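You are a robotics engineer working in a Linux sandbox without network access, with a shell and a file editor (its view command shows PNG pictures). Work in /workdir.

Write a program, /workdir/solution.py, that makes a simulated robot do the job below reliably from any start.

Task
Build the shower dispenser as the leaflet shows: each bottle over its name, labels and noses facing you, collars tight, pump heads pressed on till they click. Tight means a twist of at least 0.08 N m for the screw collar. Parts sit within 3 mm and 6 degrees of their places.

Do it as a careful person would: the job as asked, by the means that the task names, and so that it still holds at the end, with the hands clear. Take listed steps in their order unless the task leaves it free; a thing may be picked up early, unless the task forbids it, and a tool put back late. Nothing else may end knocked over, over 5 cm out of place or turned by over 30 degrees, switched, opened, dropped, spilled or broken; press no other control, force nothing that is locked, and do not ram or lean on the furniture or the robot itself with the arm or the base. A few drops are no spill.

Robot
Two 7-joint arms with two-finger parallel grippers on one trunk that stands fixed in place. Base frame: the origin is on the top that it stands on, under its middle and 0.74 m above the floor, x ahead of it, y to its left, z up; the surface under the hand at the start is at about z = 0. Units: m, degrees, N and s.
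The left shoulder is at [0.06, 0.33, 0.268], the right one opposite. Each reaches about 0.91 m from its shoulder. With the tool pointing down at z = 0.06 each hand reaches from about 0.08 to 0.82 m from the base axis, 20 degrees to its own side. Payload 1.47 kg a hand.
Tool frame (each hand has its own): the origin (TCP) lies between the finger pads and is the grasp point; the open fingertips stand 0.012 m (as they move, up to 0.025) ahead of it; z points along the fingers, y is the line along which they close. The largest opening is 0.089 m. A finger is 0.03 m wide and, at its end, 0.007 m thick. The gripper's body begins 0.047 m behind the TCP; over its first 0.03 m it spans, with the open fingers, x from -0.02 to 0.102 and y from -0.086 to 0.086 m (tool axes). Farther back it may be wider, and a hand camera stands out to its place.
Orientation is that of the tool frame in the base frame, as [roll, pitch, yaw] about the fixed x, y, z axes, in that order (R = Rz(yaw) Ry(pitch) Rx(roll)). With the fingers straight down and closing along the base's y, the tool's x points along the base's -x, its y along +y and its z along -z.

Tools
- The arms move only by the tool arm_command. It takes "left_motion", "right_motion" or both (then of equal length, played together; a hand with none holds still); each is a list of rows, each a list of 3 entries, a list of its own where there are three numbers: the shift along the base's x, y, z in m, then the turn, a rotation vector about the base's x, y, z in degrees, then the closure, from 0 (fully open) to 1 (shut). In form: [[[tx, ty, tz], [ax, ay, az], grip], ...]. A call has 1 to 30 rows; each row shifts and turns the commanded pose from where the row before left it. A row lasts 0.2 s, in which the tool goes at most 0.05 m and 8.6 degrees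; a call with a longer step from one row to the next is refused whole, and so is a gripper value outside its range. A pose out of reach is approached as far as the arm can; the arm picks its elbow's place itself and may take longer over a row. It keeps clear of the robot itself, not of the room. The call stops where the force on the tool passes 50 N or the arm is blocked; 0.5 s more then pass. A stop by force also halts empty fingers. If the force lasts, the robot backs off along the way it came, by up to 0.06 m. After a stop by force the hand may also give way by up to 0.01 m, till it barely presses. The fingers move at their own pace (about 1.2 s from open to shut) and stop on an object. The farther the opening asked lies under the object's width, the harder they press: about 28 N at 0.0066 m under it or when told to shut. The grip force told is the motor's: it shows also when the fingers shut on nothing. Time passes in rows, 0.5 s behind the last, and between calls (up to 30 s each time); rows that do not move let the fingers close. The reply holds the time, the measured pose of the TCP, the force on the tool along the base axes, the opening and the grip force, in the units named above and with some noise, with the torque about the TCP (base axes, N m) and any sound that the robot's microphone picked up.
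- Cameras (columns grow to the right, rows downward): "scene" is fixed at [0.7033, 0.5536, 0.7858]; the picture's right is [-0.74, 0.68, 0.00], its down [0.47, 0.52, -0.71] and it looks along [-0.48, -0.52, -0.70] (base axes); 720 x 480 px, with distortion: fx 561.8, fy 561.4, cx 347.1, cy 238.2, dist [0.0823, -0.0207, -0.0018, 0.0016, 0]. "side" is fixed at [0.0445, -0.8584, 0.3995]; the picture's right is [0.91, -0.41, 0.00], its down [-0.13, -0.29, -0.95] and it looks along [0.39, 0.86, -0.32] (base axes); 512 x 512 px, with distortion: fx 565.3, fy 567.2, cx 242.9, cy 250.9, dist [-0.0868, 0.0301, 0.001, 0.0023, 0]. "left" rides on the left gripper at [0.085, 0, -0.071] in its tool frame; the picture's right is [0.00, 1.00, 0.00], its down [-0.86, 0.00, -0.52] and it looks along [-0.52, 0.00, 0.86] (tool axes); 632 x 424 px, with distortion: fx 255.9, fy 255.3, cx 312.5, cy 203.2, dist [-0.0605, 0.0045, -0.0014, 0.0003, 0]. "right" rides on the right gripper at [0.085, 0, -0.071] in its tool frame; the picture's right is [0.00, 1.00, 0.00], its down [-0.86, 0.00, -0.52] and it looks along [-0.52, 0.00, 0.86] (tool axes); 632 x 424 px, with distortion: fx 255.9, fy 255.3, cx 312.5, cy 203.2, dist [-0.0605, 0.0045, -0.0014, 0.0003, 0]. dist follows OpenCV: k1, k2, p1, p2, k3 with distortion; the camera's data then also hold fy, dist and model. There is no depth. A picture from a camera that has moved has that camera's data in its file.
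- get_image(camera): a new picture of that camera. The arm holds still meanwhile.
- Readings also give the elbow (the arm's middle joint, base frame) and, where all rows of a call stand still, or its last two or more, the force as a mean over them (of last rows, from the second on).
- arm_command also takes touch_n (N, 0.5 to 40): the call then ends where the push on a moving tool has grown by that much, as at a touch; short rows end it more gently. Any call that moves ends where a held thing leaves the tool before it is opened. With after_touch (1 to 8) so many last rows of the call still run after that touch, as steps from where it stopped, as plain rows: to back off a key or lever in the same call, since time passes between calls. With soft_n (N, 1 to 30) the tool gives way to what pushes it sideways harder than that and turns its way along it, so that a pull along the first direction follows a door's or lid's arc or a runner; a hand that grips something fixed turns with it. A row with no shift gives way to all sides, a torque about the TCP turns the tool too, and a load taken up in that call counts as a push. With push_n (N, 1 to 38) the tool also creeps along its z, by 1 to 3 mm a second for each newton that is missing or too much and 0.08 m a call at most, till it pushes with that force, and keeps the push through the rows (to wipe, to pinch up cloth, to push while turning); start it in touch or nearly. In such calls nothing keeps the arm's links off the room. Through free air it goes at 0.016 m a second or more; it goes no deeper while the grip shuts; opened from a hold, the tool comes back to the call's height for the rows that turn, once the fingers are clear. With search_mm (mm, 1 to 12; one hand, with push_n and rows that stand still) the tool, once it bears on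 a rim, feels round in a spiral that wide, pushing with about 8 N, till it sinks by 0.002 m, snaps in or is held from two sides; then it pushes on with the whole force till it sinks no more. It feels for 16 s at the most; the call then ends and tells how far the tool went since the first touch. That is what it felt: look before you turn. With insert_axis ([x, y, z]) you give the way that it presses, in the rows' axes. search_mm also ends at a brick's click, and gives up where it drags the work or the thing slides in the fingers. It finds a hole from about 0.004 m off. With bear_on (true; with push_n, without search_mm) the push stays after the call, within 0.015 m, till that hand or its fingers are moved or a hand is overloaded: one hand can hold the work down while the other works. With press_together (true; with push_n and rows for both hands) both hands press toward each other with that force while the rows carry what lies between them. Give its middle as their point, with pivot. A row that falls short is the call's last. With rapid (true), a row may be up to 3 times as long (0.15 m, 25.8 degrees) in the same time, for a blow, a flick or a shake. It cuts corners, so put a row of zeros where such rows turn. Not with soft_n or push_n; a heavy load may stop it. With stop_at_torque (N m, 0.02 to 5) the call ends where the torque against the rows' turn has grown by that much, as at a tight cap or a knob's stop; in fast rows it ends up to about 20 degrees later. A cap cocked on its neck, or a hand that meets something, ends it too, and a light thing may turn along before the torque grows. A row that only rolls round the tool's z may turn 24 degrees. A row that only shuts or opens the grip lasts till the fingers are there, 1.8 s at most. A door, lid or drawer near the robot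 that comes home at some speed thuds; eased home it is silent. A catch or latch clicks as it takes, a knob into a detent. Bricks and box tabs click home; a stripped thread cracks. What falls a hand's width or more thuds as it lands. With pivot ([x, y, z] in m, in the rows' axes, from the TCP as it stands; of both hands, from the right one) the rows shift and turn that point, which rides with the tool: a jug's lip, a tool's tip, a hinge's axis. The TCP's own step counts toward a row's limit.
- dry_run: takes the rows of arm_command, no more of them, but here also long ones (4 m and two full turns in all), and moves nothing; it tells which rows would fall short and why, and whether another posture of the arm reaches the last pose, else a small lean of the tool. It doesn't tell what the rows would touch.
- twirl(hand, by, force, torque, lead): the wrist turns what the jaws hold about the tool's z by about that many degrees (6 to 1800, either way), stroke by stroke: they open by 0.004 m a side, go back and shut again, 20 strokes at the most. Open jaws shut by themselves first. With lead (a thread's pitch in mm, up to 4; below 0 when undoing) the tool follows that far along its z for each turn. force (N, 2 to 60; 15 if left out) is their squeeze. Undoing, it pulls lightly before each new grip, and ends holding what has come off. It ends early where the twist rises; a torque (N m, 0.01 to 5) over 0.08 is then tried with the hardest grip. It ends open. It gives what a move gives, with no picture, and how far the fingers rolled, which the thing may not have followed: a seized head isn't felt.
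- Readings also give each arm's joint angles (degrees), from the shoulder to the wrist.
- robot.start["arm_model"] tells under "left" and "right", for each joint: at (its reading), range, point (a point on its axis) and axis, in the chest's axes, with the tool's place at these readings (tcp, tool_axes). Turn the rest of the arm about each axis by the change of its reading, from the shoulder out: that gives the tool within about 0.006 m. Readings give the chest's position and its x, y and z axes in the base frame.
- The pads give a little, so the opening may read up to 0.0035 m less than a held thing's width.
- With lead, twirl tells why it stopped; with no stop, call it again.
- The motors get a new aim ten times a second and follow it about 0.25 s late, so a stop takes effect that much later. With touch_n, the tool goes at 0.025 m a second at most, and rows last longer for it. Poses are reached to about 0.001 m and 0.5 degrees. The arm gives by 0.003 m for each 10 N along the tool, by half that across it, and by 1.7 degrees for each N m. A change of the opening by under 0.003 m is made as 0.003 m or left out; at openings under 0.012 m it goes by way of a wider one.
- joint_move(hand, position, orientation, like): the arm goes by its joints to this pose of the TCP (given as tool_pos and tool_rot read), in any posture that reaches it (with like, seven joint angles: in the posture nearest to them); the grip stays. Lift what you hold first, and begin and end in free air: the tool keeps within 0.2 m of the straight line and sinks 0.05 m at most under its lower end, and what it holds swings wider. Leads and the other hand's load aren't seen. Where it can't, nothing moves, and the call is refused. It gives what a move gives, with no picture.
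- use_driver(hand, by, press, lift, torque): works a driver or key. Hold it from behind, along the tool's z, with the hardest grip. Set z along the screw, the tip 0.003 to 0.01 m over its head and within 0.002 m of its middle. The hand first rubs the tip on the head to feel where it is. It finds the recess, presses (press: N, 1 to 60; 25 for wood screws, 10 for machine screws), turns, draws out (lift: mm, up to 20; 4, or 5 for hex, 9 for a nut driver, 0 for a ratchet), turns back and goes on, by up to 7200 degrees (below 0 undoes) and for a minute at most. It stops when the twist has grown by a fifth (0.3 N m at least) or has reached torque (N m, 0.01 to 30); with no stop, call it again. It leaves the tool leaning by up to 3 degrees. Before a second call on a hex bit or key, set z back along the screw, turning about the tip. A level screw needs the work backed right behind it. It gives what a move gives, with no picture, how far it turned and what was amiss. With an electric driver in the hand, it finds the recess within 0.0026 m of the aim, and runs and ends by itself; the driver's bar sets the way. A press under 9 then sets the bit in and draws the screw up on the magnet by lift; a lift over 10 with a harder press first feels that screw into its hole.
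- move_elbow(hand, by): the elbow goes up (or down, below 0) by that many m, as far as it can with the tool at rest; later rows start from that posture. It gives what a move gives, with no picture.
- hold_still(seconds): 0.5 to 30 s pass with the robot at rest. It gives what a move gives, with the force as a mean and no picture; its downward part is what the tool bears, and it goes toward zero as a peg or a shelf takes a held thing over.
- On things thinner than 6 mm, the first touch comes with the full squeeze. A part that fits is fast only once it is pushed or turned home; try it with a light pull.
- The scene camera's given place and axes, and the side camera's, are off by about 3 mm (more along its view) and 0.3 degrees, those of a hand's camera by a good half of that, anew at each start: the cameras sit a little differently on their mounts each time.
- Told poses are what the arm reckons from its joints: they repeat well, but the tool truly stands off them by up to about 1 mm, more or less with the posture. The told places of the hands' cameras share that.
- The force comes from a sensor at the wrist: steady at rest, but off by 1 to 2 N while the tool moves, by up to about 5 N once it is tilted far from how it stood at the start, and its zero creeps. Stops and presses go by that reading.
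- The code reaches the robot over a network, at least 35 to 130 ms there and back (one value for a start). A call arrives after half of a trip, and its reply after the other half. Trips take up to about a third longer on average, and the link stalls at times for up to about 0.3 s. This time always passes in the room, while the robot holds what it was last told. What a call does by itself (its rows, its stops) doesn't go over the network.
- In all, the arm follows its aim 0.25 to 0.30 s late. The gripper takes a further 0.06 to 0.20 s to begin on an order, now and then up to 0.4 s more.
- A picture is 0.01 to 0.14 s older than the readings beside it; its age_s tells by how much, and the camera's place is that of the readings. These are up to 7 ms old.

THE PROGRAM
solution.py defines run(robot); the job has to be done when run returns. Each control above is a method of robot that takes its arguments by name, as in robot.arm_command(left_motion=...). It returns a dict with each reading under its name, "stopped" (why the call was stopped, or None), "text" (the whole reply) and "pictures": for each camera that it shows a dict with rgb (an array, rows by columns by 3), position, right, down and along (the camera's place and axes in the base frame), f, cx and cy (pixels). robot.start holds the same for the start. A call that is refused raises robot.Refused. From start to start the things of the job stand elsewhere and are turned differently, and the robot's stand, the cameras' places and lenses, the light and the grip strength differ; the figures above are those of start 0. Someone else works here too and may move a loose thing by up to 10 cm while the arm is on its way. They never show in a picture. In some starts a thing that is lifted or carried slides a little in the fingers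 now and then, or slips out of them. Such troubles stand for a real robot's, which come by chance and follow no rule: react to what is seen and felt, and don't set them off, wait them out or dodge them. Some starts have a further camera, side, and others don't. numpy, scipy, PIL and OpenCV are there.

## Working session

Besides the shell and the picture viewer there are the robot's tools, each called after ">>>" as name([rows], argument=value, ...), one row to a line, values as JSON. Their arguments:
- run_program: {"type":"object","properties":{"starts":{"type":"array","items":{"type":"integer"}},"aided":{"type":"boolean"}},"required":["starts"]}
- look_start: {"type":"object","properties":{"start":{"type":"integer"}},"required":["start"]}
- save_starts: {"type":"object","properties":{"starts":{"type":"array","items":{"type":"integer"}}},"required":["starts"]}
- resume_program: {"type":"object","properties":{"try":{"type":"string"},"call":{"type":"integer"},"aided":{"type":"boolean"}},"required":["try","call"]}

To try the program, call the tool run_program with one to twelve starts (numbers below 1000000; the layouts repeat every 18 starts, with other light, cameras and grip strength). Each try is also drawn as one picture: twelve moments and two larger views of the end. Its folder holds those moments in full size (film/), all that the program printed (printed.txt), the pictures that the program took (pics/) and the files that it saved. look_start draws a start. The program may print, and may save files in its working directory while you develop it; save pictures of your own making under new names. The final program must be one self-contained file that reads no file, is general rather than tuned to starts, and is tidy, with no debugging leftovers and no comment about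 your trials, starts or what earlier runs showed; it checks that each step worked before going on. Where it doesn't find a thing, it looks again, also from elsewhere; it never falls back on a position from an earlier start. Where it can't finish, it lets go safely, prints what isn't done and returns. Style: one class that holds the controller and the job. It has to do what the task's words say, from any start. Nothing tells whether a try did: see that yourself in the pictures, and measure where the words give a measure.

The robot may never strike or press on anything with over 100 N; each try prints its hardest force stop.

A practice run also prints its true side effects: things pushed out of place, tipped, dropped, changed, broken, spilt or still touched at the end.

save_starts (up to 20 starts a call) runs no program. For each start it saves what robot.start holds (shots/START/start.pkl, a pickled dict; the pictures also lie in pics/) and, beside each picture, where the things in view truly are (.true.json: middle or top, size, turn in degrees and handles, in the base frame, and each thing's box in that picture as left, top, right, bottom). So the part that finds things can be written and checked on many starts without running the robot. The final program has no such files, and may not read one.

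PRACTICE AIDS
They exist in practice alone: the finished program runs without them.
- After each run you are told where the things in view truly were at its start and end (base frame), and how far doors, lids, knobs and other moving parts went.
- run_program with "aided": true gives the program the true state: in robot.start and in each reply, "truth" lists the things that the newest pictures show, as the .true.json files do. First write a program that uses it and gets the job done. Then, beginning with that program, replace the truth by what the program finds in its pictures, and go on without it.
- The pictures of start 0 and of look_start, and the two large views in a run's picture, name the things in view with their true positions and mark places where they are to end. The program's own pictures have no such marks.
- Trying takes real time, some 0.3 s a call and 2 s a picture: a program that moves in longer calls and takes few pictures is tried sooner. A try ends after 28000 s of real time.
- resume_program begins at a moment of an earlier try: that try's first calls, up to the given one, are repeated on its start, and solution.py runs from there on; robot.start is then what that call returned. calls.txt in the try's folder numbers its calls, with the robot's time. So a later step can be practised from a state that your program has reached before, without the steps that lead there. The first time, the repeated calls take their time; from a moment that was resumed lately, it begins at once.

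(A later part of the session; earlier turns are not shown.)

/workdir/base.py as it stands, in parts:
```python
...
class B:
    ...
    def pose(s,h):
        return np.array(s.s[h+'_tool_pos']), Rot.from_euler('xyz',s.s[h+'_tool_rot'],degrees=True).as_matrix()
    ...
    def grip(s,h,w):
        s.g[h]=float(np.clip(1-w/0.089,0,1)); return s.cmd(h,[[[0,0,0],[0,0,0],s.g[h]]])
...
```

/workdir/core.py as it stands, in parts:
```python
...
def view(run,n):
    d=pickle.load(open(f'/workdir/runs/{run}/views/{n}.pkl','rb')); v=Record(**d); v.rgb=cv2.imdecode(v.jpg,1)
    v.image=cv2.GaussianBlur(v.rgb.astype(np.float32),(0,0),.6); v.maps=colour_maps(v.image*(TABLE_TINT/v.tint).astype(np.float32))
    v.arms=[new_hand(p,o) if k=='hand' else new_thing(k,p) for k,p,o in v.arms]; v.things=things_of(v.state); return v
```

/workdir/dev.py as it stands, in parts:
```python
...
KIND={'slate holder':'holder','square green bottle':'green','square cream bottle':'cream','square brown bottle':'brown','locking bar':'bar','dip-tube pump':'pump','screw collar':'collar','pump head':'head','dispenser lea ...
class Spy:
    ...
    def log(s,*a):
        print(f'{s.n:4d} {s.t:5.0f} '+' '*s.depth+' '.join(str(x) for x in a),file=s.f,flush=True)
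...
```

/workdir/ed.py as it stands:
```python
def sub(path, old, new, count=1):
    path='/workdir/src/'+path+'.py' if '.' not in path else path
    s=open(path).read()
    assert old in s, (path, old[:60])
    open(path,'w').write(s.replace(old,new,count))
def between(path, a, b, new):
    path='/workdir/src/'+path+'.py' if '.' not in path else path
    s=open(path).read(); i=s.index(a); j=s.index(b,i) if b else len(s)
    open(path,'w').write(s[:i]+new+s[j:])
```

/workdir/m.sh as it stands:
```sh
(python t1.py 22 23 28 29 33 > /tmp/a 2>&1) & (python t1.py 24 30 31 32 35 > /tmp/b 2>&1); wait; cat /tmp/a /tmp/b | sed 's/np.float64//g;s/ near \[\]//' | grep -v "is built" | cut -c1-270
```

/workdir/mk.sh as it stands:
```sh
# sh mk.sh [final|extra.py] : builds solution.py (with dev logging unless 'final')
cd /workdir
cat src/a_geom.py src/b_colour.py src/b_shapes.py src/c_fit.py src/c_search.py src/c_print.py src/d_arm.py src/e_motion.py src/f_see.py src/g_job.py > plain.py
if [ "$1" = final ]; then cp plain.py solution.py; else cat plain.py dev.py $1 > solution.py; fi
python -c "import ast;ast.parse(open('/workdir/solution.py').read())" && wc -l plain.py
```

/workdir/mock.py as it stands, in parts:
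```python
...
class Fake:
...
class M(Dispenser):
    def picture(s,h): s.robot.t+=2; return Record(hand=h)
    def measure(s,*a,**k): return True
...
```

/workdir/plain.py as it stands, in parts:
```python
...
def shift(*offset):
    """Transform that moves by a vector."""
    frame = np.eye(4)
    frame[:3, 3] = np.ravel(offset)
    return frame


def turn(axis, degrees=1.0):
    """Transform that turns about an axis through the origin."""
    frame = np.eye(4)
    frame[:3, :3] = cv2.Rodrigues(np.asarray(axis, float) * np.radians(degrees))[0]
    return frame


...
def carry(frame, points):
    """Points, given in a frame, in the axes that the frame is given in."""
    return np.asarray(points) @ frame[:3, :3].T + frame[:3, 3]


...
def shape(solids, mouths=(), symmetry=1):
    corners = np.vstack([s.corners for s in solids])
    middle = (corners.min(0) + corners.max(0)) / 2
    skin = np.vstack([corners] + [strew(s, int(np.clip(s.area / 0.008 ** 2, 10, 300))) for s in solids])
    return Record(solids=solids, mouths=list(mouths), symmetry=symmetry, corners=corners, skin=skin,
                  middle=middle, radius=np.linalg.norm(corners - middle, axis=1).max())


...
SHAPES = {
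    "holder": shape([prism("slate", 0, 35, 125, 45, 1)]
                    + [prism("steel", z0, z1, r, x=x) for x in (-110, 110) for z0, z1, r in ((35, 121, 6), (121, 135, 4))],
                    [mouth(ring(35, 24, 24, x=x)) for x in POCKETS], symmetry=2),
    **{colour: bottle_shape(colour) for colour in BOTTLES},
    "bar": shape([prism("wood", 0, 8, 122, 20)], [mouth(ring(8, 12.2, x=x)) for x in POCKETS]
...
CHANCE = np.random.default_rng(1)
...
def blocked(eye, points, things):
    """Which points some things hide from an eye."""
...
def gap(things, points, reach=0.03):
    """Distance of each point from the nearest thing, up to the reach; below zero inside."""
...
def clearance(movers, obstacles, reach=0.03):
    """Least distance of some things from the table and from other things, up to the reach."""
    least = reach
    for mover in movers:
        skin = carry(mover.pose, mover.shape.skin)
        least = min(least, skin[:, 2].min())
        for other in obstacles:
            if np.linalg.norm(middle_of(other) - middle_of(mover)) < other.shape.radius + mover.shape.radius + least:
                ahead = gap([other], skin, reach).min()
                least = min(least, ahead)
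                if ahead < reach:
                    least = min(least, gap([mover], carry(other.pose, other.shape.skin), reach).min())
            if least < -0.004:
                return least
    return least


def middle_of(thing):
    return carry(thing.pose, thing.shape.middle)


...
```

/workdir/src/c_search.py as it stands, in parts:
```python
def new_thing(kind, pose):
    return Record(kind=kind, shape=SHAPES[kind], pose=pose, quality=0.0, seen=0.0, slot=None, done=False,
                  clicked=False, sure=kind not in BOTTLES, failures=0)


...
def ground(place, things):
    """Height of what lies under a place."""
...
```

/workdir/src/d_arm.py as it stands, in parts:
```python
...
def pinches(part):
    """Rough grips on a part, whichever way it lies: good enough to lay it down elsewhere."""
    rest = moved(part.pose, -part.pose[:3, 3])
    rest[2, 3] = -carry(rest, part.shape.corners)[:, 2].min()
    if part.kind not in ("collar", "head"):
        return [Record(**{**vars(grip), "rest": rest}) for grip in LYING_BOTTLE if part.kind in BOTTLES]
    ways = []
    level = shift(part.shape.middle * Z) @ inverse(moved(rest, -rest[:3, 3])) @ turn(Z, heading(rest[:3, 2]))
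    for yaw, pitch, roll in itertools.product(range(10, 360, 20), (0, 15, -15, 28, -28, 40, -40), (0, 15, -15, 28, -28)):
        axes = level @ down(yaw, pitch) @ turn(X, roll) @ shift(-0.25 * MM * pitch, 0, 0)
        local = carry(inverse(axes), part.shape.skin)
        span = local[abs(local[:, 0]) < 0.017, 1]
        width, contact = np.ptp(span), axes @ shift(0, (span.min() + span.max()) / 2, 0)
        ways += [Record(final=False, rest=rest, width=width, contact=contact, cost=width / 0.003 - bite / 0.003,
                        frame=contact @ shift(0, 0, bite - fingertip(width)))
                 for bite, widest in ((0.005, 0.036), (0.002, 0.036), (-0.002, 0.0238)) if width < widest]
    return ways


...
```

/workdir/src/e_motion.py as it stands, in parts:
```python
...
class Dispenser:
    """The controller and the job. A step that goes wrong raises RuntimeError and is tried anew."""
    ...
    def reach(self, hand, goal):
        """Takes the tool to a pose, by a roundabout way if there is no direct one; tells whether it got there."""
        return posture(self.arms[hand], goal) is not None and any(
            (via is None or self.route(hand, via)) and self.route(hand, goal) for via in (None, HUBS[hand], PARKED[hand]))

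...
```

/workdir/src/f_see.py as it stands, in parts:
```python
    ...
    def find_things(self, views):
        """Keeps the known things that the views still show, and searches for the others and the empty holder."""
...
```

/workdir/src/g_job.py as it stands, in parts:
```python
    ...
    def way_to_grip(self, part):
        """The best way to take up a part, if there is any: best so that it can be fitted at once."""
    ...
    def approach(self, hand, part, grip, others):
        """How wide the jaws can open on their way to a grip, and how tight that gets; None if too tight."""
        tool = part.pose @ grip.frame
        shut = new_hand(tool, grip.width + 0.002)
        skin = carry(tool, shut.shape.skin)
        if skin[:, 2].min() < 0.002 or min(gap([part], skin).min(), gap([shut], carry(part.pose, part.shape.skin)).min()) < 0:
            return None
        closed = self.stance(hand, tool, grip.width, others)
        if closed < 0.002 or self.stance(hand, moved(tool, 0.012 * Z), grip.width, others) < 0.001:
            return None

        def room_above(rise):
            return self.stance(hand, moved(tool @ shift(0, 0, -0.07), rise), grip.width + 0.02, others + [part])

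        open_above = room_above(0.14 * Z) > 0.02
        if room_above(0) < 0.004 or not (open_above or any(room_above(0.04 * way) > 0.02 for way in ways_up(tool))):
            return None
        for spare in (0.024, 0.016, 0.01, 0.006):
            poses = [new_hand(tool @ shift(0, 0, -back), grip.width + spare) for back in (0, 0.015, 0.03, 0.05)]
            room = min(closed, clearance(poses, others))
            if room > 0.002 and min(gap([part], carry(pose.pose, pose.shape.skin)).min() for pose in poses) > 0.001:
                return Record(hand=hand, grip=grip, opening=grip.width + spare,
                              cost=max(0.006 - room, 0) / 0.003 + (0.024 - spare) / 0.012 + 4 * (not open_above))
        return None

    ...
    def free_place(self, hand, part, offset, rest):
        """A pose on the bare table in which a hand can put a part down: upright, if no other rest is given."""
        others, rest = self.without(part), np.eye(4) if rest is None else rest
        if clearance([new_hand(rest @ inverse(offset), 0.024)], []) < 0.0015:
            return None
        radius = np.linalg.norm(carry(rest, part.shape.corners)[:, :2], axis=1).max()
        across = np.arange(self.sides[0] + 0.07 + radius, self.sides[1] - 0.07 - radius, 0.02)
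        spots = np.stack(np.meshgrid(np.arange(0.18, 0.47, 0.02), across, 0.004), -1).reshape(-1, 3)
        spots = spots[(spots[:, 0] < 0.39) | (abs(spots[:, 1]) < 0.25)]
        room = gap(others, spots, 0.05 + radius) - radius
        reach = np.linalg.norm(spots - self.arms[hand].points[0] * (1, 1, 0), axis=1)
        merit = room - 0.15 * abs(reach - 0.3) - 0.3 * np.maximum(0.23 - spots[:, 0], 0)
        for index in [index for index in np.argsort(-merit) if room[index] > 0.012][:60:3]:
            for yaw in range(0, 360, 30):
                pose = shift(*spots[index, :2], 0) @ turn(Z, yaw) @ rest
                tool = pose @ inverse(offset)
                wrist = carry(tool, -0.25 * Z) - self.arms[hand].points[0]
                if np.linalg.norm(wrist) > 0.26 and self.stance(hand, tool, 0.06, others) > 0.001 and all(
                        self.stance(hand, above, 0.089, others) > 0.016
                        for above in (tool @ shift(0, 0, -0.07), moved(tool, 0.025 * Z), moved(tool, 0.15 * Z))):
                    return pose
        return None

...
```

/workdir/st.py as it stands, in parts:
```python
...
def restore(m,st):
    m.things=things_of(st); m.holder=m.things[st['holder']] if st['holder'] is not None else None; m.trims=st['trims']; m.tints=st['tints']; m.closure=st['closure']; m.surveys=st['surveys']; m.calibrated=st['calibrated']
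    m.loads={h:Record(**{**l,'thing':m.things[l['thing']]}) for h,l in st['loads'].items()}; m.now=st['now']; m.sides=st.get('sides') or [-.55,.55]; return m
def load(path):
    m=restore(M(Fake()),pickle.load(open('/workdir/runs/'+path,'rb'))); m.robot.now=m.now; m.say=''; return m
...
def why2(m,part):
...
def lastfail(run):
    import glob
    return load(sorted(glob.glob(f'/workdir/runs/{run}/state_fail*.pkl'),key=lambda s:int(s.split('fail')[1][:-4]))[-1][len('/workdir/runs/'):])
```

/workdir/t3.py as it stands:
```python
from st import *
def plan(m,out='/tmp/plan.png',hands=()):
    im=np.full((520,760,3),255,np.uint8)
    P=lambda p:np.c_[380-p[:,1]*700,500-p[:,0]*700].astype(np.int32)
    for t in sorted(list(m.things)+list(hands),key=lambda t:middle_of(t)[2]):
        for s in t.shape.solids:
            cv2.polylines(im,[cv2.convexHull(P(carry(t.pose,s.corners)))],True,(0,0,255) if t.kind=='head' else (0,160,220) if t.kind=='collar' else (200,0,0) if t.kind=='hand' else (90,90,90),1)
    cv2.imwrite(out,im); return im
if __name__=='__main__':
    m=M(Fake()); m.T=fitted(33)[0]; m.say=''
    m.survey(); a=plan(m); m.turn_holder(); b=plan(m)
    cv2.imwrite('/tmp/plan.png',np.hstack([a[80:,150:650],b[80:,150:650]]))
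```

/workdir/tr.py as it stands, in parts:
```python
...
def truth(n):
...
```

```bash
cd /workdir && cat > rs.py <<'EOF'
# python rs.py RUN [k..]: repeats find_things offline on the k-th survey of a run
from st import *
import re,glob
def surveys(run):
    out=[];cur=None
    for l in open(f'/workdir/runs/{run}/log.txt'):
        if '> survey' in l: cur=[]
        elif '> find_things' in l and cur is not None: out.append(cur); cur=None
        elif cur is not None and '. picture' in l: cur.append(int(l.split()[0]))
    return out
def redo(run,ns):
    V=[view(run,n) for n in ns]; m=restore(M(Fake()),V[-1].state); old=list(m.things); t0=time.time(); m.find_things(V)
    T={(t['name'],tuple(t['centre'])):t for v in V for t in v.truth if 'centre' in t and t['name'] in KIND}.values()
    for t in m.things:
        if all(t is not o for o in old):
            c=[np.linalg.norm(middle_of(t)-o['centre']) for o in T if KIND[o['name']]==t.kind]
            print(' ',t.kind,middle_of(t)*1e3,'q%.2f'%t.quality,'err %.0f'%(1e3*min(c)) if c else '')
    print('  cpu %.0f'%(time.time()-t0)); return m,V
if __name__=='__main__':
    S=surveys(sys.argv[1])
    for k in sys.argv[2:]: print(k); redo(sys.argv[1],S[int(k)])
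EOF
python rs.py 016_start47 1 2; python rs.py 016_start45 1 2
```

```text
1
  bottle board [261.  389.8   8. ] q0.57 err 1
  head [279.7 -67.5  10.4] q0.45 err 1
  cpu 15
2
  head [279.  -67.3   9. ] q0.47 err 2
  cpu 8
1
  holder [273.2 -11.4  67.5] q0.54 err 1
  cpu 6
2
  holder [273.3 -11.3  67.5] q0.58 err 1
  cpu 6
```

```bash
cd /workdir && ls runs | tr '\n' ' '; cat tr.py; python - <<'EOF'
from tr import *
import numpy as np
for n in range(18):
    T=truth(n); T=T if isinstance(T,list) else list(T.values())
    print(n,' '.join(f"{t['name'].split()[-1][0]}({t['centre'][0]*1e3:.0f},{t['centre'][1]*1e3:.0f},{t['centre'][2]*1e3:.0f})t{t.get('tilt',0):.0f}" for t in T if t['name'] in('pump head','screw collar') and (t.get('tilt',0)>5 or np.hypot(t['centre'][0]-.06,abs(t['centre'][1])-.33)<.17)))
EOF
```

```text
003_start0 004_start0 005_start0 006_start0 007_start0 008_start3 008_start4 008_start5 009_start22 009_start23 009_start24 009_start28 009_start29 009_start30 009_start31 009_start32 009_start33 009_start35 010_start1 010_start2 011_start12 011_start14 011_start4 011_start5 012_start10 012_start12 012_start13 012_start17 012_start5 012_start6 013_start1 013_start3 013_start7 014_start5 015_start5 016_start40 016_start42 016_start44 016_start45 016_start46 016_start47 016_start48 016_start50 016_start51 016_start53 import json,pickle,os
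def truth(n):
    seen={}
    for c in ['scene','right','left','side']:
        p=f'/workdir/shots/{n}/pics/000_{c}.true.json'
        if not os.path.exists(p): continue
        d=json.load(open(p))
        for t in d['things']:
            seen[(t['name'],tuple(t.get('centre',t.get('top',[]))))]=t
    return [seen[k] for k in sorted(seen)]
0 h(281,-397,11)t23
1 h(182,-244,19)t0 h(191,-60,10)t20 c(262,-76,16)t22
2 h(202,-335,19)t0 h(202,-280,19)t0
3 h(177,-362,19)t0 h(202,-280,19)t0 c(266,-179,17)t27
4 h(169,-230,11)t180 c(262,-436,16)t20
5 h(199,-337,9)t90
6 h(221,-344,11)t180 c(325,-223,16)t19 c(392,-432,17)t27
7 h(202,-285,19)t0
8 
9 h(285,-210,10)t21
10 c(212,-322,17)t24 c(315,-487,16)t19
11 h(149,-151,11)t23 h(189,-265,19)t0 c(362,-288,16)t18
12 h(301,-533,11)t180
13 h(294,-329,11)t180 c(311,-79,18)t28
14 
15 h(228,-308,19)t0 c(208,-253,19)t0 c(376,-329,16)t17
16 h(243,-299,11)t21 c(173,-248,19)t0
17 h(299,-431,11)t180 c(381,-382,17)t27
```

```bash
cd /workdir && cat > /tmp/a.py <<'EOF'
from t3 import *
m=lastfail('015_start5'); m.sides=[-.55,.55]
H=[t for t in m.things if t.kind=='head' and t.slot is None]
for h in H: why2(m,h)
print([(t.kind,(middle_of(t)*1e3).round()) for t in m.things if t.slot is None])
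im=plan(m); cv2.imwrite('/tmp/plan.png',im[100:,250:])
EOF
python /tmp/a.py
```

```text
Traceback (most recent call last):
  File "/tmp/a.py", line 2, in <module>
    m=lastfail('015_start5'); m.sides=[-.55,.55]
  File "/workdir/st.py", line 47, in lastfail
    return load(sorted(glob.glob(f'/workdir/runs/{run}/state_fail*.pkl'),key=lambda s:int(s.split('fail')[1][:-4]))[-1][len('/workdir/runs/'):])
                ~~~~~~~~~~~~~~~~~~~~~~~~~~~~~~~~~~~~~~~~~~~~~~~~~~~~~~~~~~~~~~~~~~~~~~~~~~~~~~~~~~~~~~~~~~~~~~~~~~~^^^^
IndexError: list index out of range
```

View /tmp/plan.png

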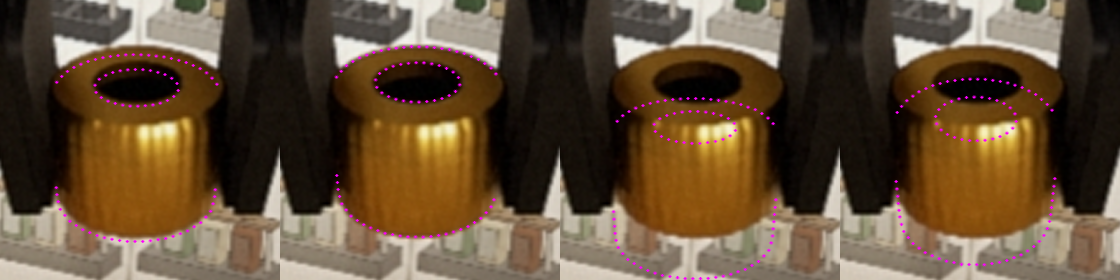

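```bash
cd /workdir && ls runs/01[1245]_start5/state_fail* | tr '\n' ' ' | sed 's/runs\///g'; sed -i "s/015_start5/014_start5/" /tmp/a.py; python /tmp/a.py
```

```text
011_start5/state_fail194.pkl 011_start5/state_fail524.pkl 011_start5/state_fail550.pkl 011_start5/state_fail647.pkl 011_start5/state_fail678.pkl 011_start5/state_fail708.pkl 011_start5/state_fail738.pkl 012_start5/state_fail109.pkl 012_start5/state_fail116.pkl 012_start5/state_fail182.pkl 012_start5/state_fail59.pkl Traceback (most recent call last):
  File "/tmp/a.py", line 2, in <module>
    m=lastfail('014_start5'); m.sides=[-.55,.55]
  File "/workdir/st.py", line 47, in lastfail
    return load(sorted(glob.glob(f'/workdir/runs/{run}/state_fail*.pkl'),key=lambda s:int(s.split('fail')[1][:-4]))[-1][len('/workdir/runs/'):])
                ~~~~~~~~~~~~~~~~~~~~~~~~~~~~~~~~~~~~~~~~~~~~~~~~~~~~~~~~~~~~~~~~~~~~~~~~~~~~~~~~~~~~~~~~~~~~~~~~~~~^^^^
IndexError: list index out of range
```

```bash
cd /workdir && sed -i "s/014_start5/012_start5/" /tmp/a.py; python /tmp/a.py
```

```text
part head [ 252.6 -174.7   18. ] z [-0.2 -0.1 10. ] x [ -0.1 -10.   -0.1]
  left {'FOK': 39, 'Fback': 2, 'Fclosed': 69, 'Fforearm': 2, 'NOK': 139, 'Nabove': 8, 'Nback': 11, 'Nclosed': 261, 'Nforearm': 33, 'Nik': 20, 'Nopen': 2, 'Nself': 117, 'Ntable': 69, 'POK': 45, 'Pabove': 10, 'Pback': 16, 'Pclosed': 332, 'Pforearm': 76, 'Pik': 37, 'Popen': 2, 'Pself': 132, 'Ptable': 74}
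  right {'FOK': 23, 'Fback': 2, 'Fclosed': 49, 'Fik': 38, 'NOK': 92, 'Nabove': 8, 'Nback': 2, 'Nclosed': 174, 'Nik': 195, 'Nopen': 3, 'Nself': 117, 'Ntable': 69, 'POK': 34, 'Pback': 16, 'Pclosed': 308, 'Pik': 159, 'Popen': 1, 'Pself': 132, 'Ptable': 74}
part head [ 252.  -229.4   17.7] z [-0.3 -0.6 10. ] x [ -0.2 -10.   -0.6]
  left {'FOK': 13, 'Fback': 6, 'Fclosed': 77, 'Fforearm': 16, 'NOK': 53, 'Nabove': 16, 'Nback': 9, 'Nclosed': 262, 'Nforearm': 78, 'Nik': 47, 'Nopen': 2, 'Nself': 113, 'Ntable': 80, 'POK': 21, 'Pabove': 14, 'Pback': 6, 'Pclosed': 265, 'Pforearm': 114, 'Pik': 70, 'Pself': 134, 'Ptable': 100}
  right {'FOK': 4, 'Fclosed': 26, 'Fik': 82, 'NOK': 18, 'Nabove': 4, 'Nclosed': 123, 'Nik': 321, 'Nopen': 1, 'Nself': 113, 'Ntable': 80, 'POK': 19, 'Pabove': 5, 'Pclosed': 236, 'Pik': 230, 'Pself': 134, 'Ptable': 100}
part head [ 199.4 -336.6    8.3] z [-9.9  1.4 -0.1] x [-0.4 -2.   9.8]
  left {'Nclosed': 6, 'Nforearm': 18, 'Nik': 4, 'Nself': 106, 'Ntable': 670, 'Pclosed': 29, 'Pforearm': 71, 'Pik': 75, 'Pself': 20, 'Ptable': 523}
  right {'Nik': 28, 'Nself': 106, 'Ntable': 670, 'Pclosed': 25, 'Pik': 148, 'Popen': 2, 'Pself': 20, 'Ptable': 523}
[('column', array([ 60., 330., 175.])), ('column', array([  60., -330.,  175.])), ('mast', array([ 40.,  -0., 400.])), ('leaflet', array([552., -35., 133.])), ('holder', array([280.,  -5.,  68.])), ('pump board', array([ 320., -230.,   65.])), ('bottle board', array([311., 326.,   8.])), ('pump', array([ 391., -284.,   87.])), ('pump', array([ 390., -174.,   88.])), ('pump', array([ 390., -229.,   87.])), ('bar', array([265., 326.,  20.])), ('green', array([440., 278.,  67.])), ('brown', array([441., 423.,  66.])), ('cream', array([351., 411.,  76.])), ('collar', array([ 334., -303.,   19.])), ('collar', array([ 320., -175.,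   19.])), ('collar', array([ 320., -230.,   19.])), ('head', array([ 253., -175.,   18.])), ('head', array([ 252., -229.,   18.])), ('head', array([ 199., -337.,    8.]))]
```

View /tmp/plan.png

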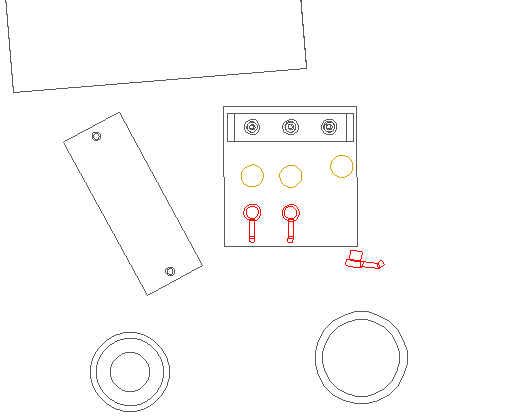

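```bash
cd /workdir && cat > /tmp/e2.py <<'EOF'
from ed import *
sub('b_shapes','''    """Least distance of some things from the table and from other things, up to the reach."""''','''    """Least distance of some things from other things and from the table, which they may brush; up to the reach."""''')
sub('b_shapes','least = min(least, skin[:, 2].min())','least = min(least, skin[:, 2].min() + 0.0015)')
sub('g_job','if skin[:, 2].min() < 0.002 or','if skin[:, 2].min() < 0.0005 or')
sub('g_job','0.024)], []) < 0.0015','0.024)], []) < 0.001')
EOF
python /tmp/e2.py; sh mk.sh; cat > /tmp/a.py <<'EOF'
from t3 import *
m=lastfail('012_start5'); m.sides=[-.55,.55]
h=[t for t in m.things if t.kind=='head' and t.slot is None][2]
why2(m,h); w=m.way_to_grip(h)
if w: T=h.pose@w.grip.frame; print(w.hand,w.cost,w.opening,w.grip.width,w.grip.cost,T[:3,2]*10,T[:3,1]*10,T[:3,3]*1e3)
EOF
python /tmp/a.py; for f in runs/01[0-6]*/log.txt; do grep -H 'slipped' $f | cut -c6-90; done
```

```text
1835 plain.py
part head [ 199.4 -336.6    8.3] z [-9.9  1.4 -0.1] x [-0.4 -2.   9.8]
  left {'Nclosed': 6, 'Nforearm': 18, 'Nik': 4, 'Nself': 106, 'Ntable': 670, 'Pclosed': 29, 'Pforearm': 71, 'Pik': 75, 'Pself': 20, 'Ptable': 523}
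  right {'Nik': 28, 'Nself': 106, 'Ntable': 670, 'Pclosed': 25, 'Pik': 148, 'Popen': 2, 'Pself': 20, 'Ptable': 523}
right 17.256529334412313 0.05281283656048876 0.02881283656048876 8.937612186829588 [-1.1  6.6 -7.4] [-9.1 -3.7 -2. ] [ 199.2 -330.6   34.5]
010_start2/log.txt: 118   248   !! insert the cream slipped out of the left hand
011_start14/log.txt: 290   646   !! insert the bar slipped out of the left hand
011_start4/log.txt: 195   451   !! insert the bar slipped out of the left hand
011_start5/log.txt: 194   462   !! insert the bar slipped out of the left hand
011_start5/log.txt: 550  1422   !! insert the head slipped out of the right hand
012_start17/log.txt: 167   400   !! take the bar slipped out of the left hand
013_start7/log.txt: 133   381   !! insert the green slipped out of the left hand
013_start7/log.txt: 394   992   !! insert the bar slipped out of the left hand
016_start47/log.txt: 507  1274   !! insert the head slipped out of the right hand
```

```bash
cd /workdir && cat > mc.py <<'EOF'
# python mc.py RUN kind n seed: how often a dropped part can't be gripped
from t3 import *
run,kind,n,seed=sys.argv[1],sys.argv[2],int(sys.argv[3]),int(sys.argv[4]); R=np.random.default_rng(seed)
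m=load(f'{run}/state_press.pkl'); m.things=[t for t in m.things if t.kind!='head']; base=list(m.things)
RESTS={'head':[turn(Y,90)@turn(Z,-12)@turn(X,0),turn(Y,-90)@turn(Z,12),turn(X,180),turn(X,21),turn(Y,75)@turn(Z,-12)],'collar':[np.eye(4),turn(X,90),turn(X,90),turn(X,180)]}[kind]
out=[];bad=[]
while len(out)<n:
    k=R.integers(len(RESTS)); P=shift(R.uniform(.12,.48),R.uniform(-.5,.25),0)@turn(Z,R.uniform(0,360))@RESTS[k]
    fl=ground(P[:3,3]+.05*Z,base); P[2,3]=fl-carry(P,SHAPES[kind].corners)[:,2].min()
    p=new_thing(kind,P)
    if gap(base,carry(P,p.shape.skin)).min()<-.0005 or blocked(P[:3,3]+.5*Z,P[None,:3,3]+.02*Z,base)[0]: continue
    m.things=base+[p]; t0=time.time(); w=Dispenser.way_to_grip(m,p); out.append(w.cost if w else np.nan)
    if not w:
        near=min((gap([t],carry(P,p.shape.skin),.2).min(),t.kind) for t in base)
        print('NONE',k,middle_of(p)*1e3,'%.0f %s %.0fs'%(near[0]*1e3,near[1],time.time()-t0),flush=True); bad.append(p)
print(run,kind,'none',len(bad),'of',n,'cost',np.nanpercentile(out,[25,50,75,90])); pickle.dump([p.pose for p in bad],open(f'/tmp/bad_{run}_{kind}.pkl','wb'))
m.things=base+bad; plan(m,f'/tmp/mc_{kind}.png')
EOF
(timeout 560 python mc.py 016_start40 head 50 1 > /tmp/a 2>&1) & (timeout 560 python mc.py 016_start42 collar 50 2 >/tmp/b 2>&1); wait; cat /tmp/a /tmp/b
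```

```text
NONE 4 [333.4  33.8  49.1] -0 green 7s
NONE 1 [ 369.2 -210.7   15.2] -0 pump board 3s
NONE 2 [439.2  37.   11. ] 2 holder 7s
NONE 2 [419.4  12.3  46. ] -0 holder 13s
016_start40 head none 4 of 50 cost [ 5.   6.3  7.7 14.5]
Traceback (most recent call last):
  File "/workdir/mc.py", line 12, in <module>
    m.things=base+[p]; t0=time.time(); w=Dispenser.way_to_grip(m,p); out.append(w.cost if w else np.nan)
                                         ~~~~~~~~~~~~~~~~~~~~~^^^^^
  File "<string>", line 1347, in way_to_grip
  File "<string>", line 1355, in detour
  File "<string>", line 1463, in meeting
  File "<string>", line 1541, in seating
  File "<string>", line 1526, in slot_for
StopIteration
```

```bash
cd /workdir && cat > /tmp/e3.py <<'EOF'
from ed import *
sub('d_arm','''    for yaw, pitch, roll in itertools.product(range(10, 360, 20), (0, 15, -15, 28, -28, 40, -40), (0, 15, -15, 28, -28)):
''','''    for angles in itertools.product(range(10, 360, 20), (0, 15, -15, 28, -28, 40, -40), (0, 15, -15, 28, -28)):
        yaw, pitch, roll = angles + bool(part.failures) * CHANCE.uniform(-7, 7, 3)
''')
EOF
python /tmp/e3.py; sh mk.sh; timeout 570 sh m.sh
```

```text
1836 plain.py
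Traceback (most recent call last):
  File "/workdir/t1.py", line 31, in <module>
    try: m.run()
         ~~~~~^^
  File "<string>", line 1816, in run
  File "<string>", line 1792, in do_step
  File "<string>", line 1512, in fetch
  File "<string>", line 1503, in pick_up
  File "<string>", line 1393, in take
AttributeError: 'types.SimpleNamespace' object has no attribute 'camera'
Traceback (most recent call last):
  File "/workdir/t1.py", line 31, in <module>
    try: m.run()
         ~~~~~^^
  File "<string>", line 1816, in run
  File "<string>", line 1792, in do_step
  File "<string>", line 1512, in fetch
  File "<string>", line 1503, in pick_up
  File "<string>", line 1393, in take
AttributeError: 'types.SimpleNamespace' object has no attribute 'camera'
```

```bash
cd /workdir && sed -i 's/return Record(hand=h)/return Record(hand=h,camera=s.tool(h)@shift(CAMERA_PLACE),arms=[])/' mock.py; timeout 570 sh m.sh
```

```text
22  Hr3/3 grL0 brL0 crL7*s crL0 baL2 puR1 puR0 puR0 coR4[5s] coR3[3s] coR1 heR1 heR1 heR7*[4s] bad 24 sim 1410 cpu 71
23  ? ? Hr18/18 ? ? grL0 crL0 brL0 baL3 puR1 puR0 puR0 coR3[4s] coR2 coR4[3s] heR1 heR1 heR16*P heR6* bad 0 sim 1490 cpu 128
  part green [475.  165.2  23.1] z [ 8.9  4.6 -0. ]
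   left 66 ik 0 [((-3.9), 'brown', 'fin0 t10 f30 back25 '), ((-3.9), 'brown', 'fin0 t10 f30 back24 '), ((-3.9), 'brown', 'fin0 t0 f30 back30 ')]
   right 66 ik 58 [((-3.9), 'brown', 'fin0 t10 f30 back25 '), ((-3.9), 'brown', 'fin0 t10 f30 back24 '), ((-3.9), 'brown', 'fin0 t0 f30 back30 ')]
28  Hr7/7 crL0 grNONE[3s] brL11*s brL0 grL8*s grL1 baL1 puR0 puR0 puR1 coR2 coR2 coR6*[4s]s coR0 heR2 heR1 heR1 bad 0 sim 1511 cpu 75
29  Hl5/5 brL2 crL1 grL10*s grL0 baL3 puR0 puR0 puR0 coR2 coR3 coR2 heR1 heR2 heR2 bad 0 sim 1386 cpu 62
33  ? heR16*[7s]P Hl6/6 brL0 grL0 crL0 baL3 puR1 puR1 puR0 coR2 coR2 coR2 heR1 heR2 heR0 bad 0 sim 1366 cpu 76
24  ? Hr14/14 ? grL0 crL0 brL7*s brL0 baL1 puR1 puR0 puR0 coR2 coR2 coR3 heR1 heR1 heR16*P heR6* bad 0 sim 1512 cpu 70
30  Hr25/25 brL0 grL0 crL0 baL1 puR1 puR1 puR1 coR1 coR2 coR2 heR3 heR2 heR5* bad 0 sim 1381 cpu 83
31  Hl16/16 grL0 crL0 brL0 baL1 puR1 puR0 puR0 coR2 coR1 coR1 heR2 heR1 heR6* bad 0 sim 1369 cpu 57
32  ? Hr19/19 ? crL0 grL7*s grL0 brL8*s brL0 baL1 puR0 puR0 puR0 coR3[3s] coR2 coR2 heR1 heR1 heR1 bad 0 sim 1498 cpu 101
35  Hr8/8 crL0 brL0 grL0 baL1 puR1 puR0 puR1 coR2[3s] coR2 coR2 heR1 heR1 heR5* bad 0 sim 1368 cpu 71
```

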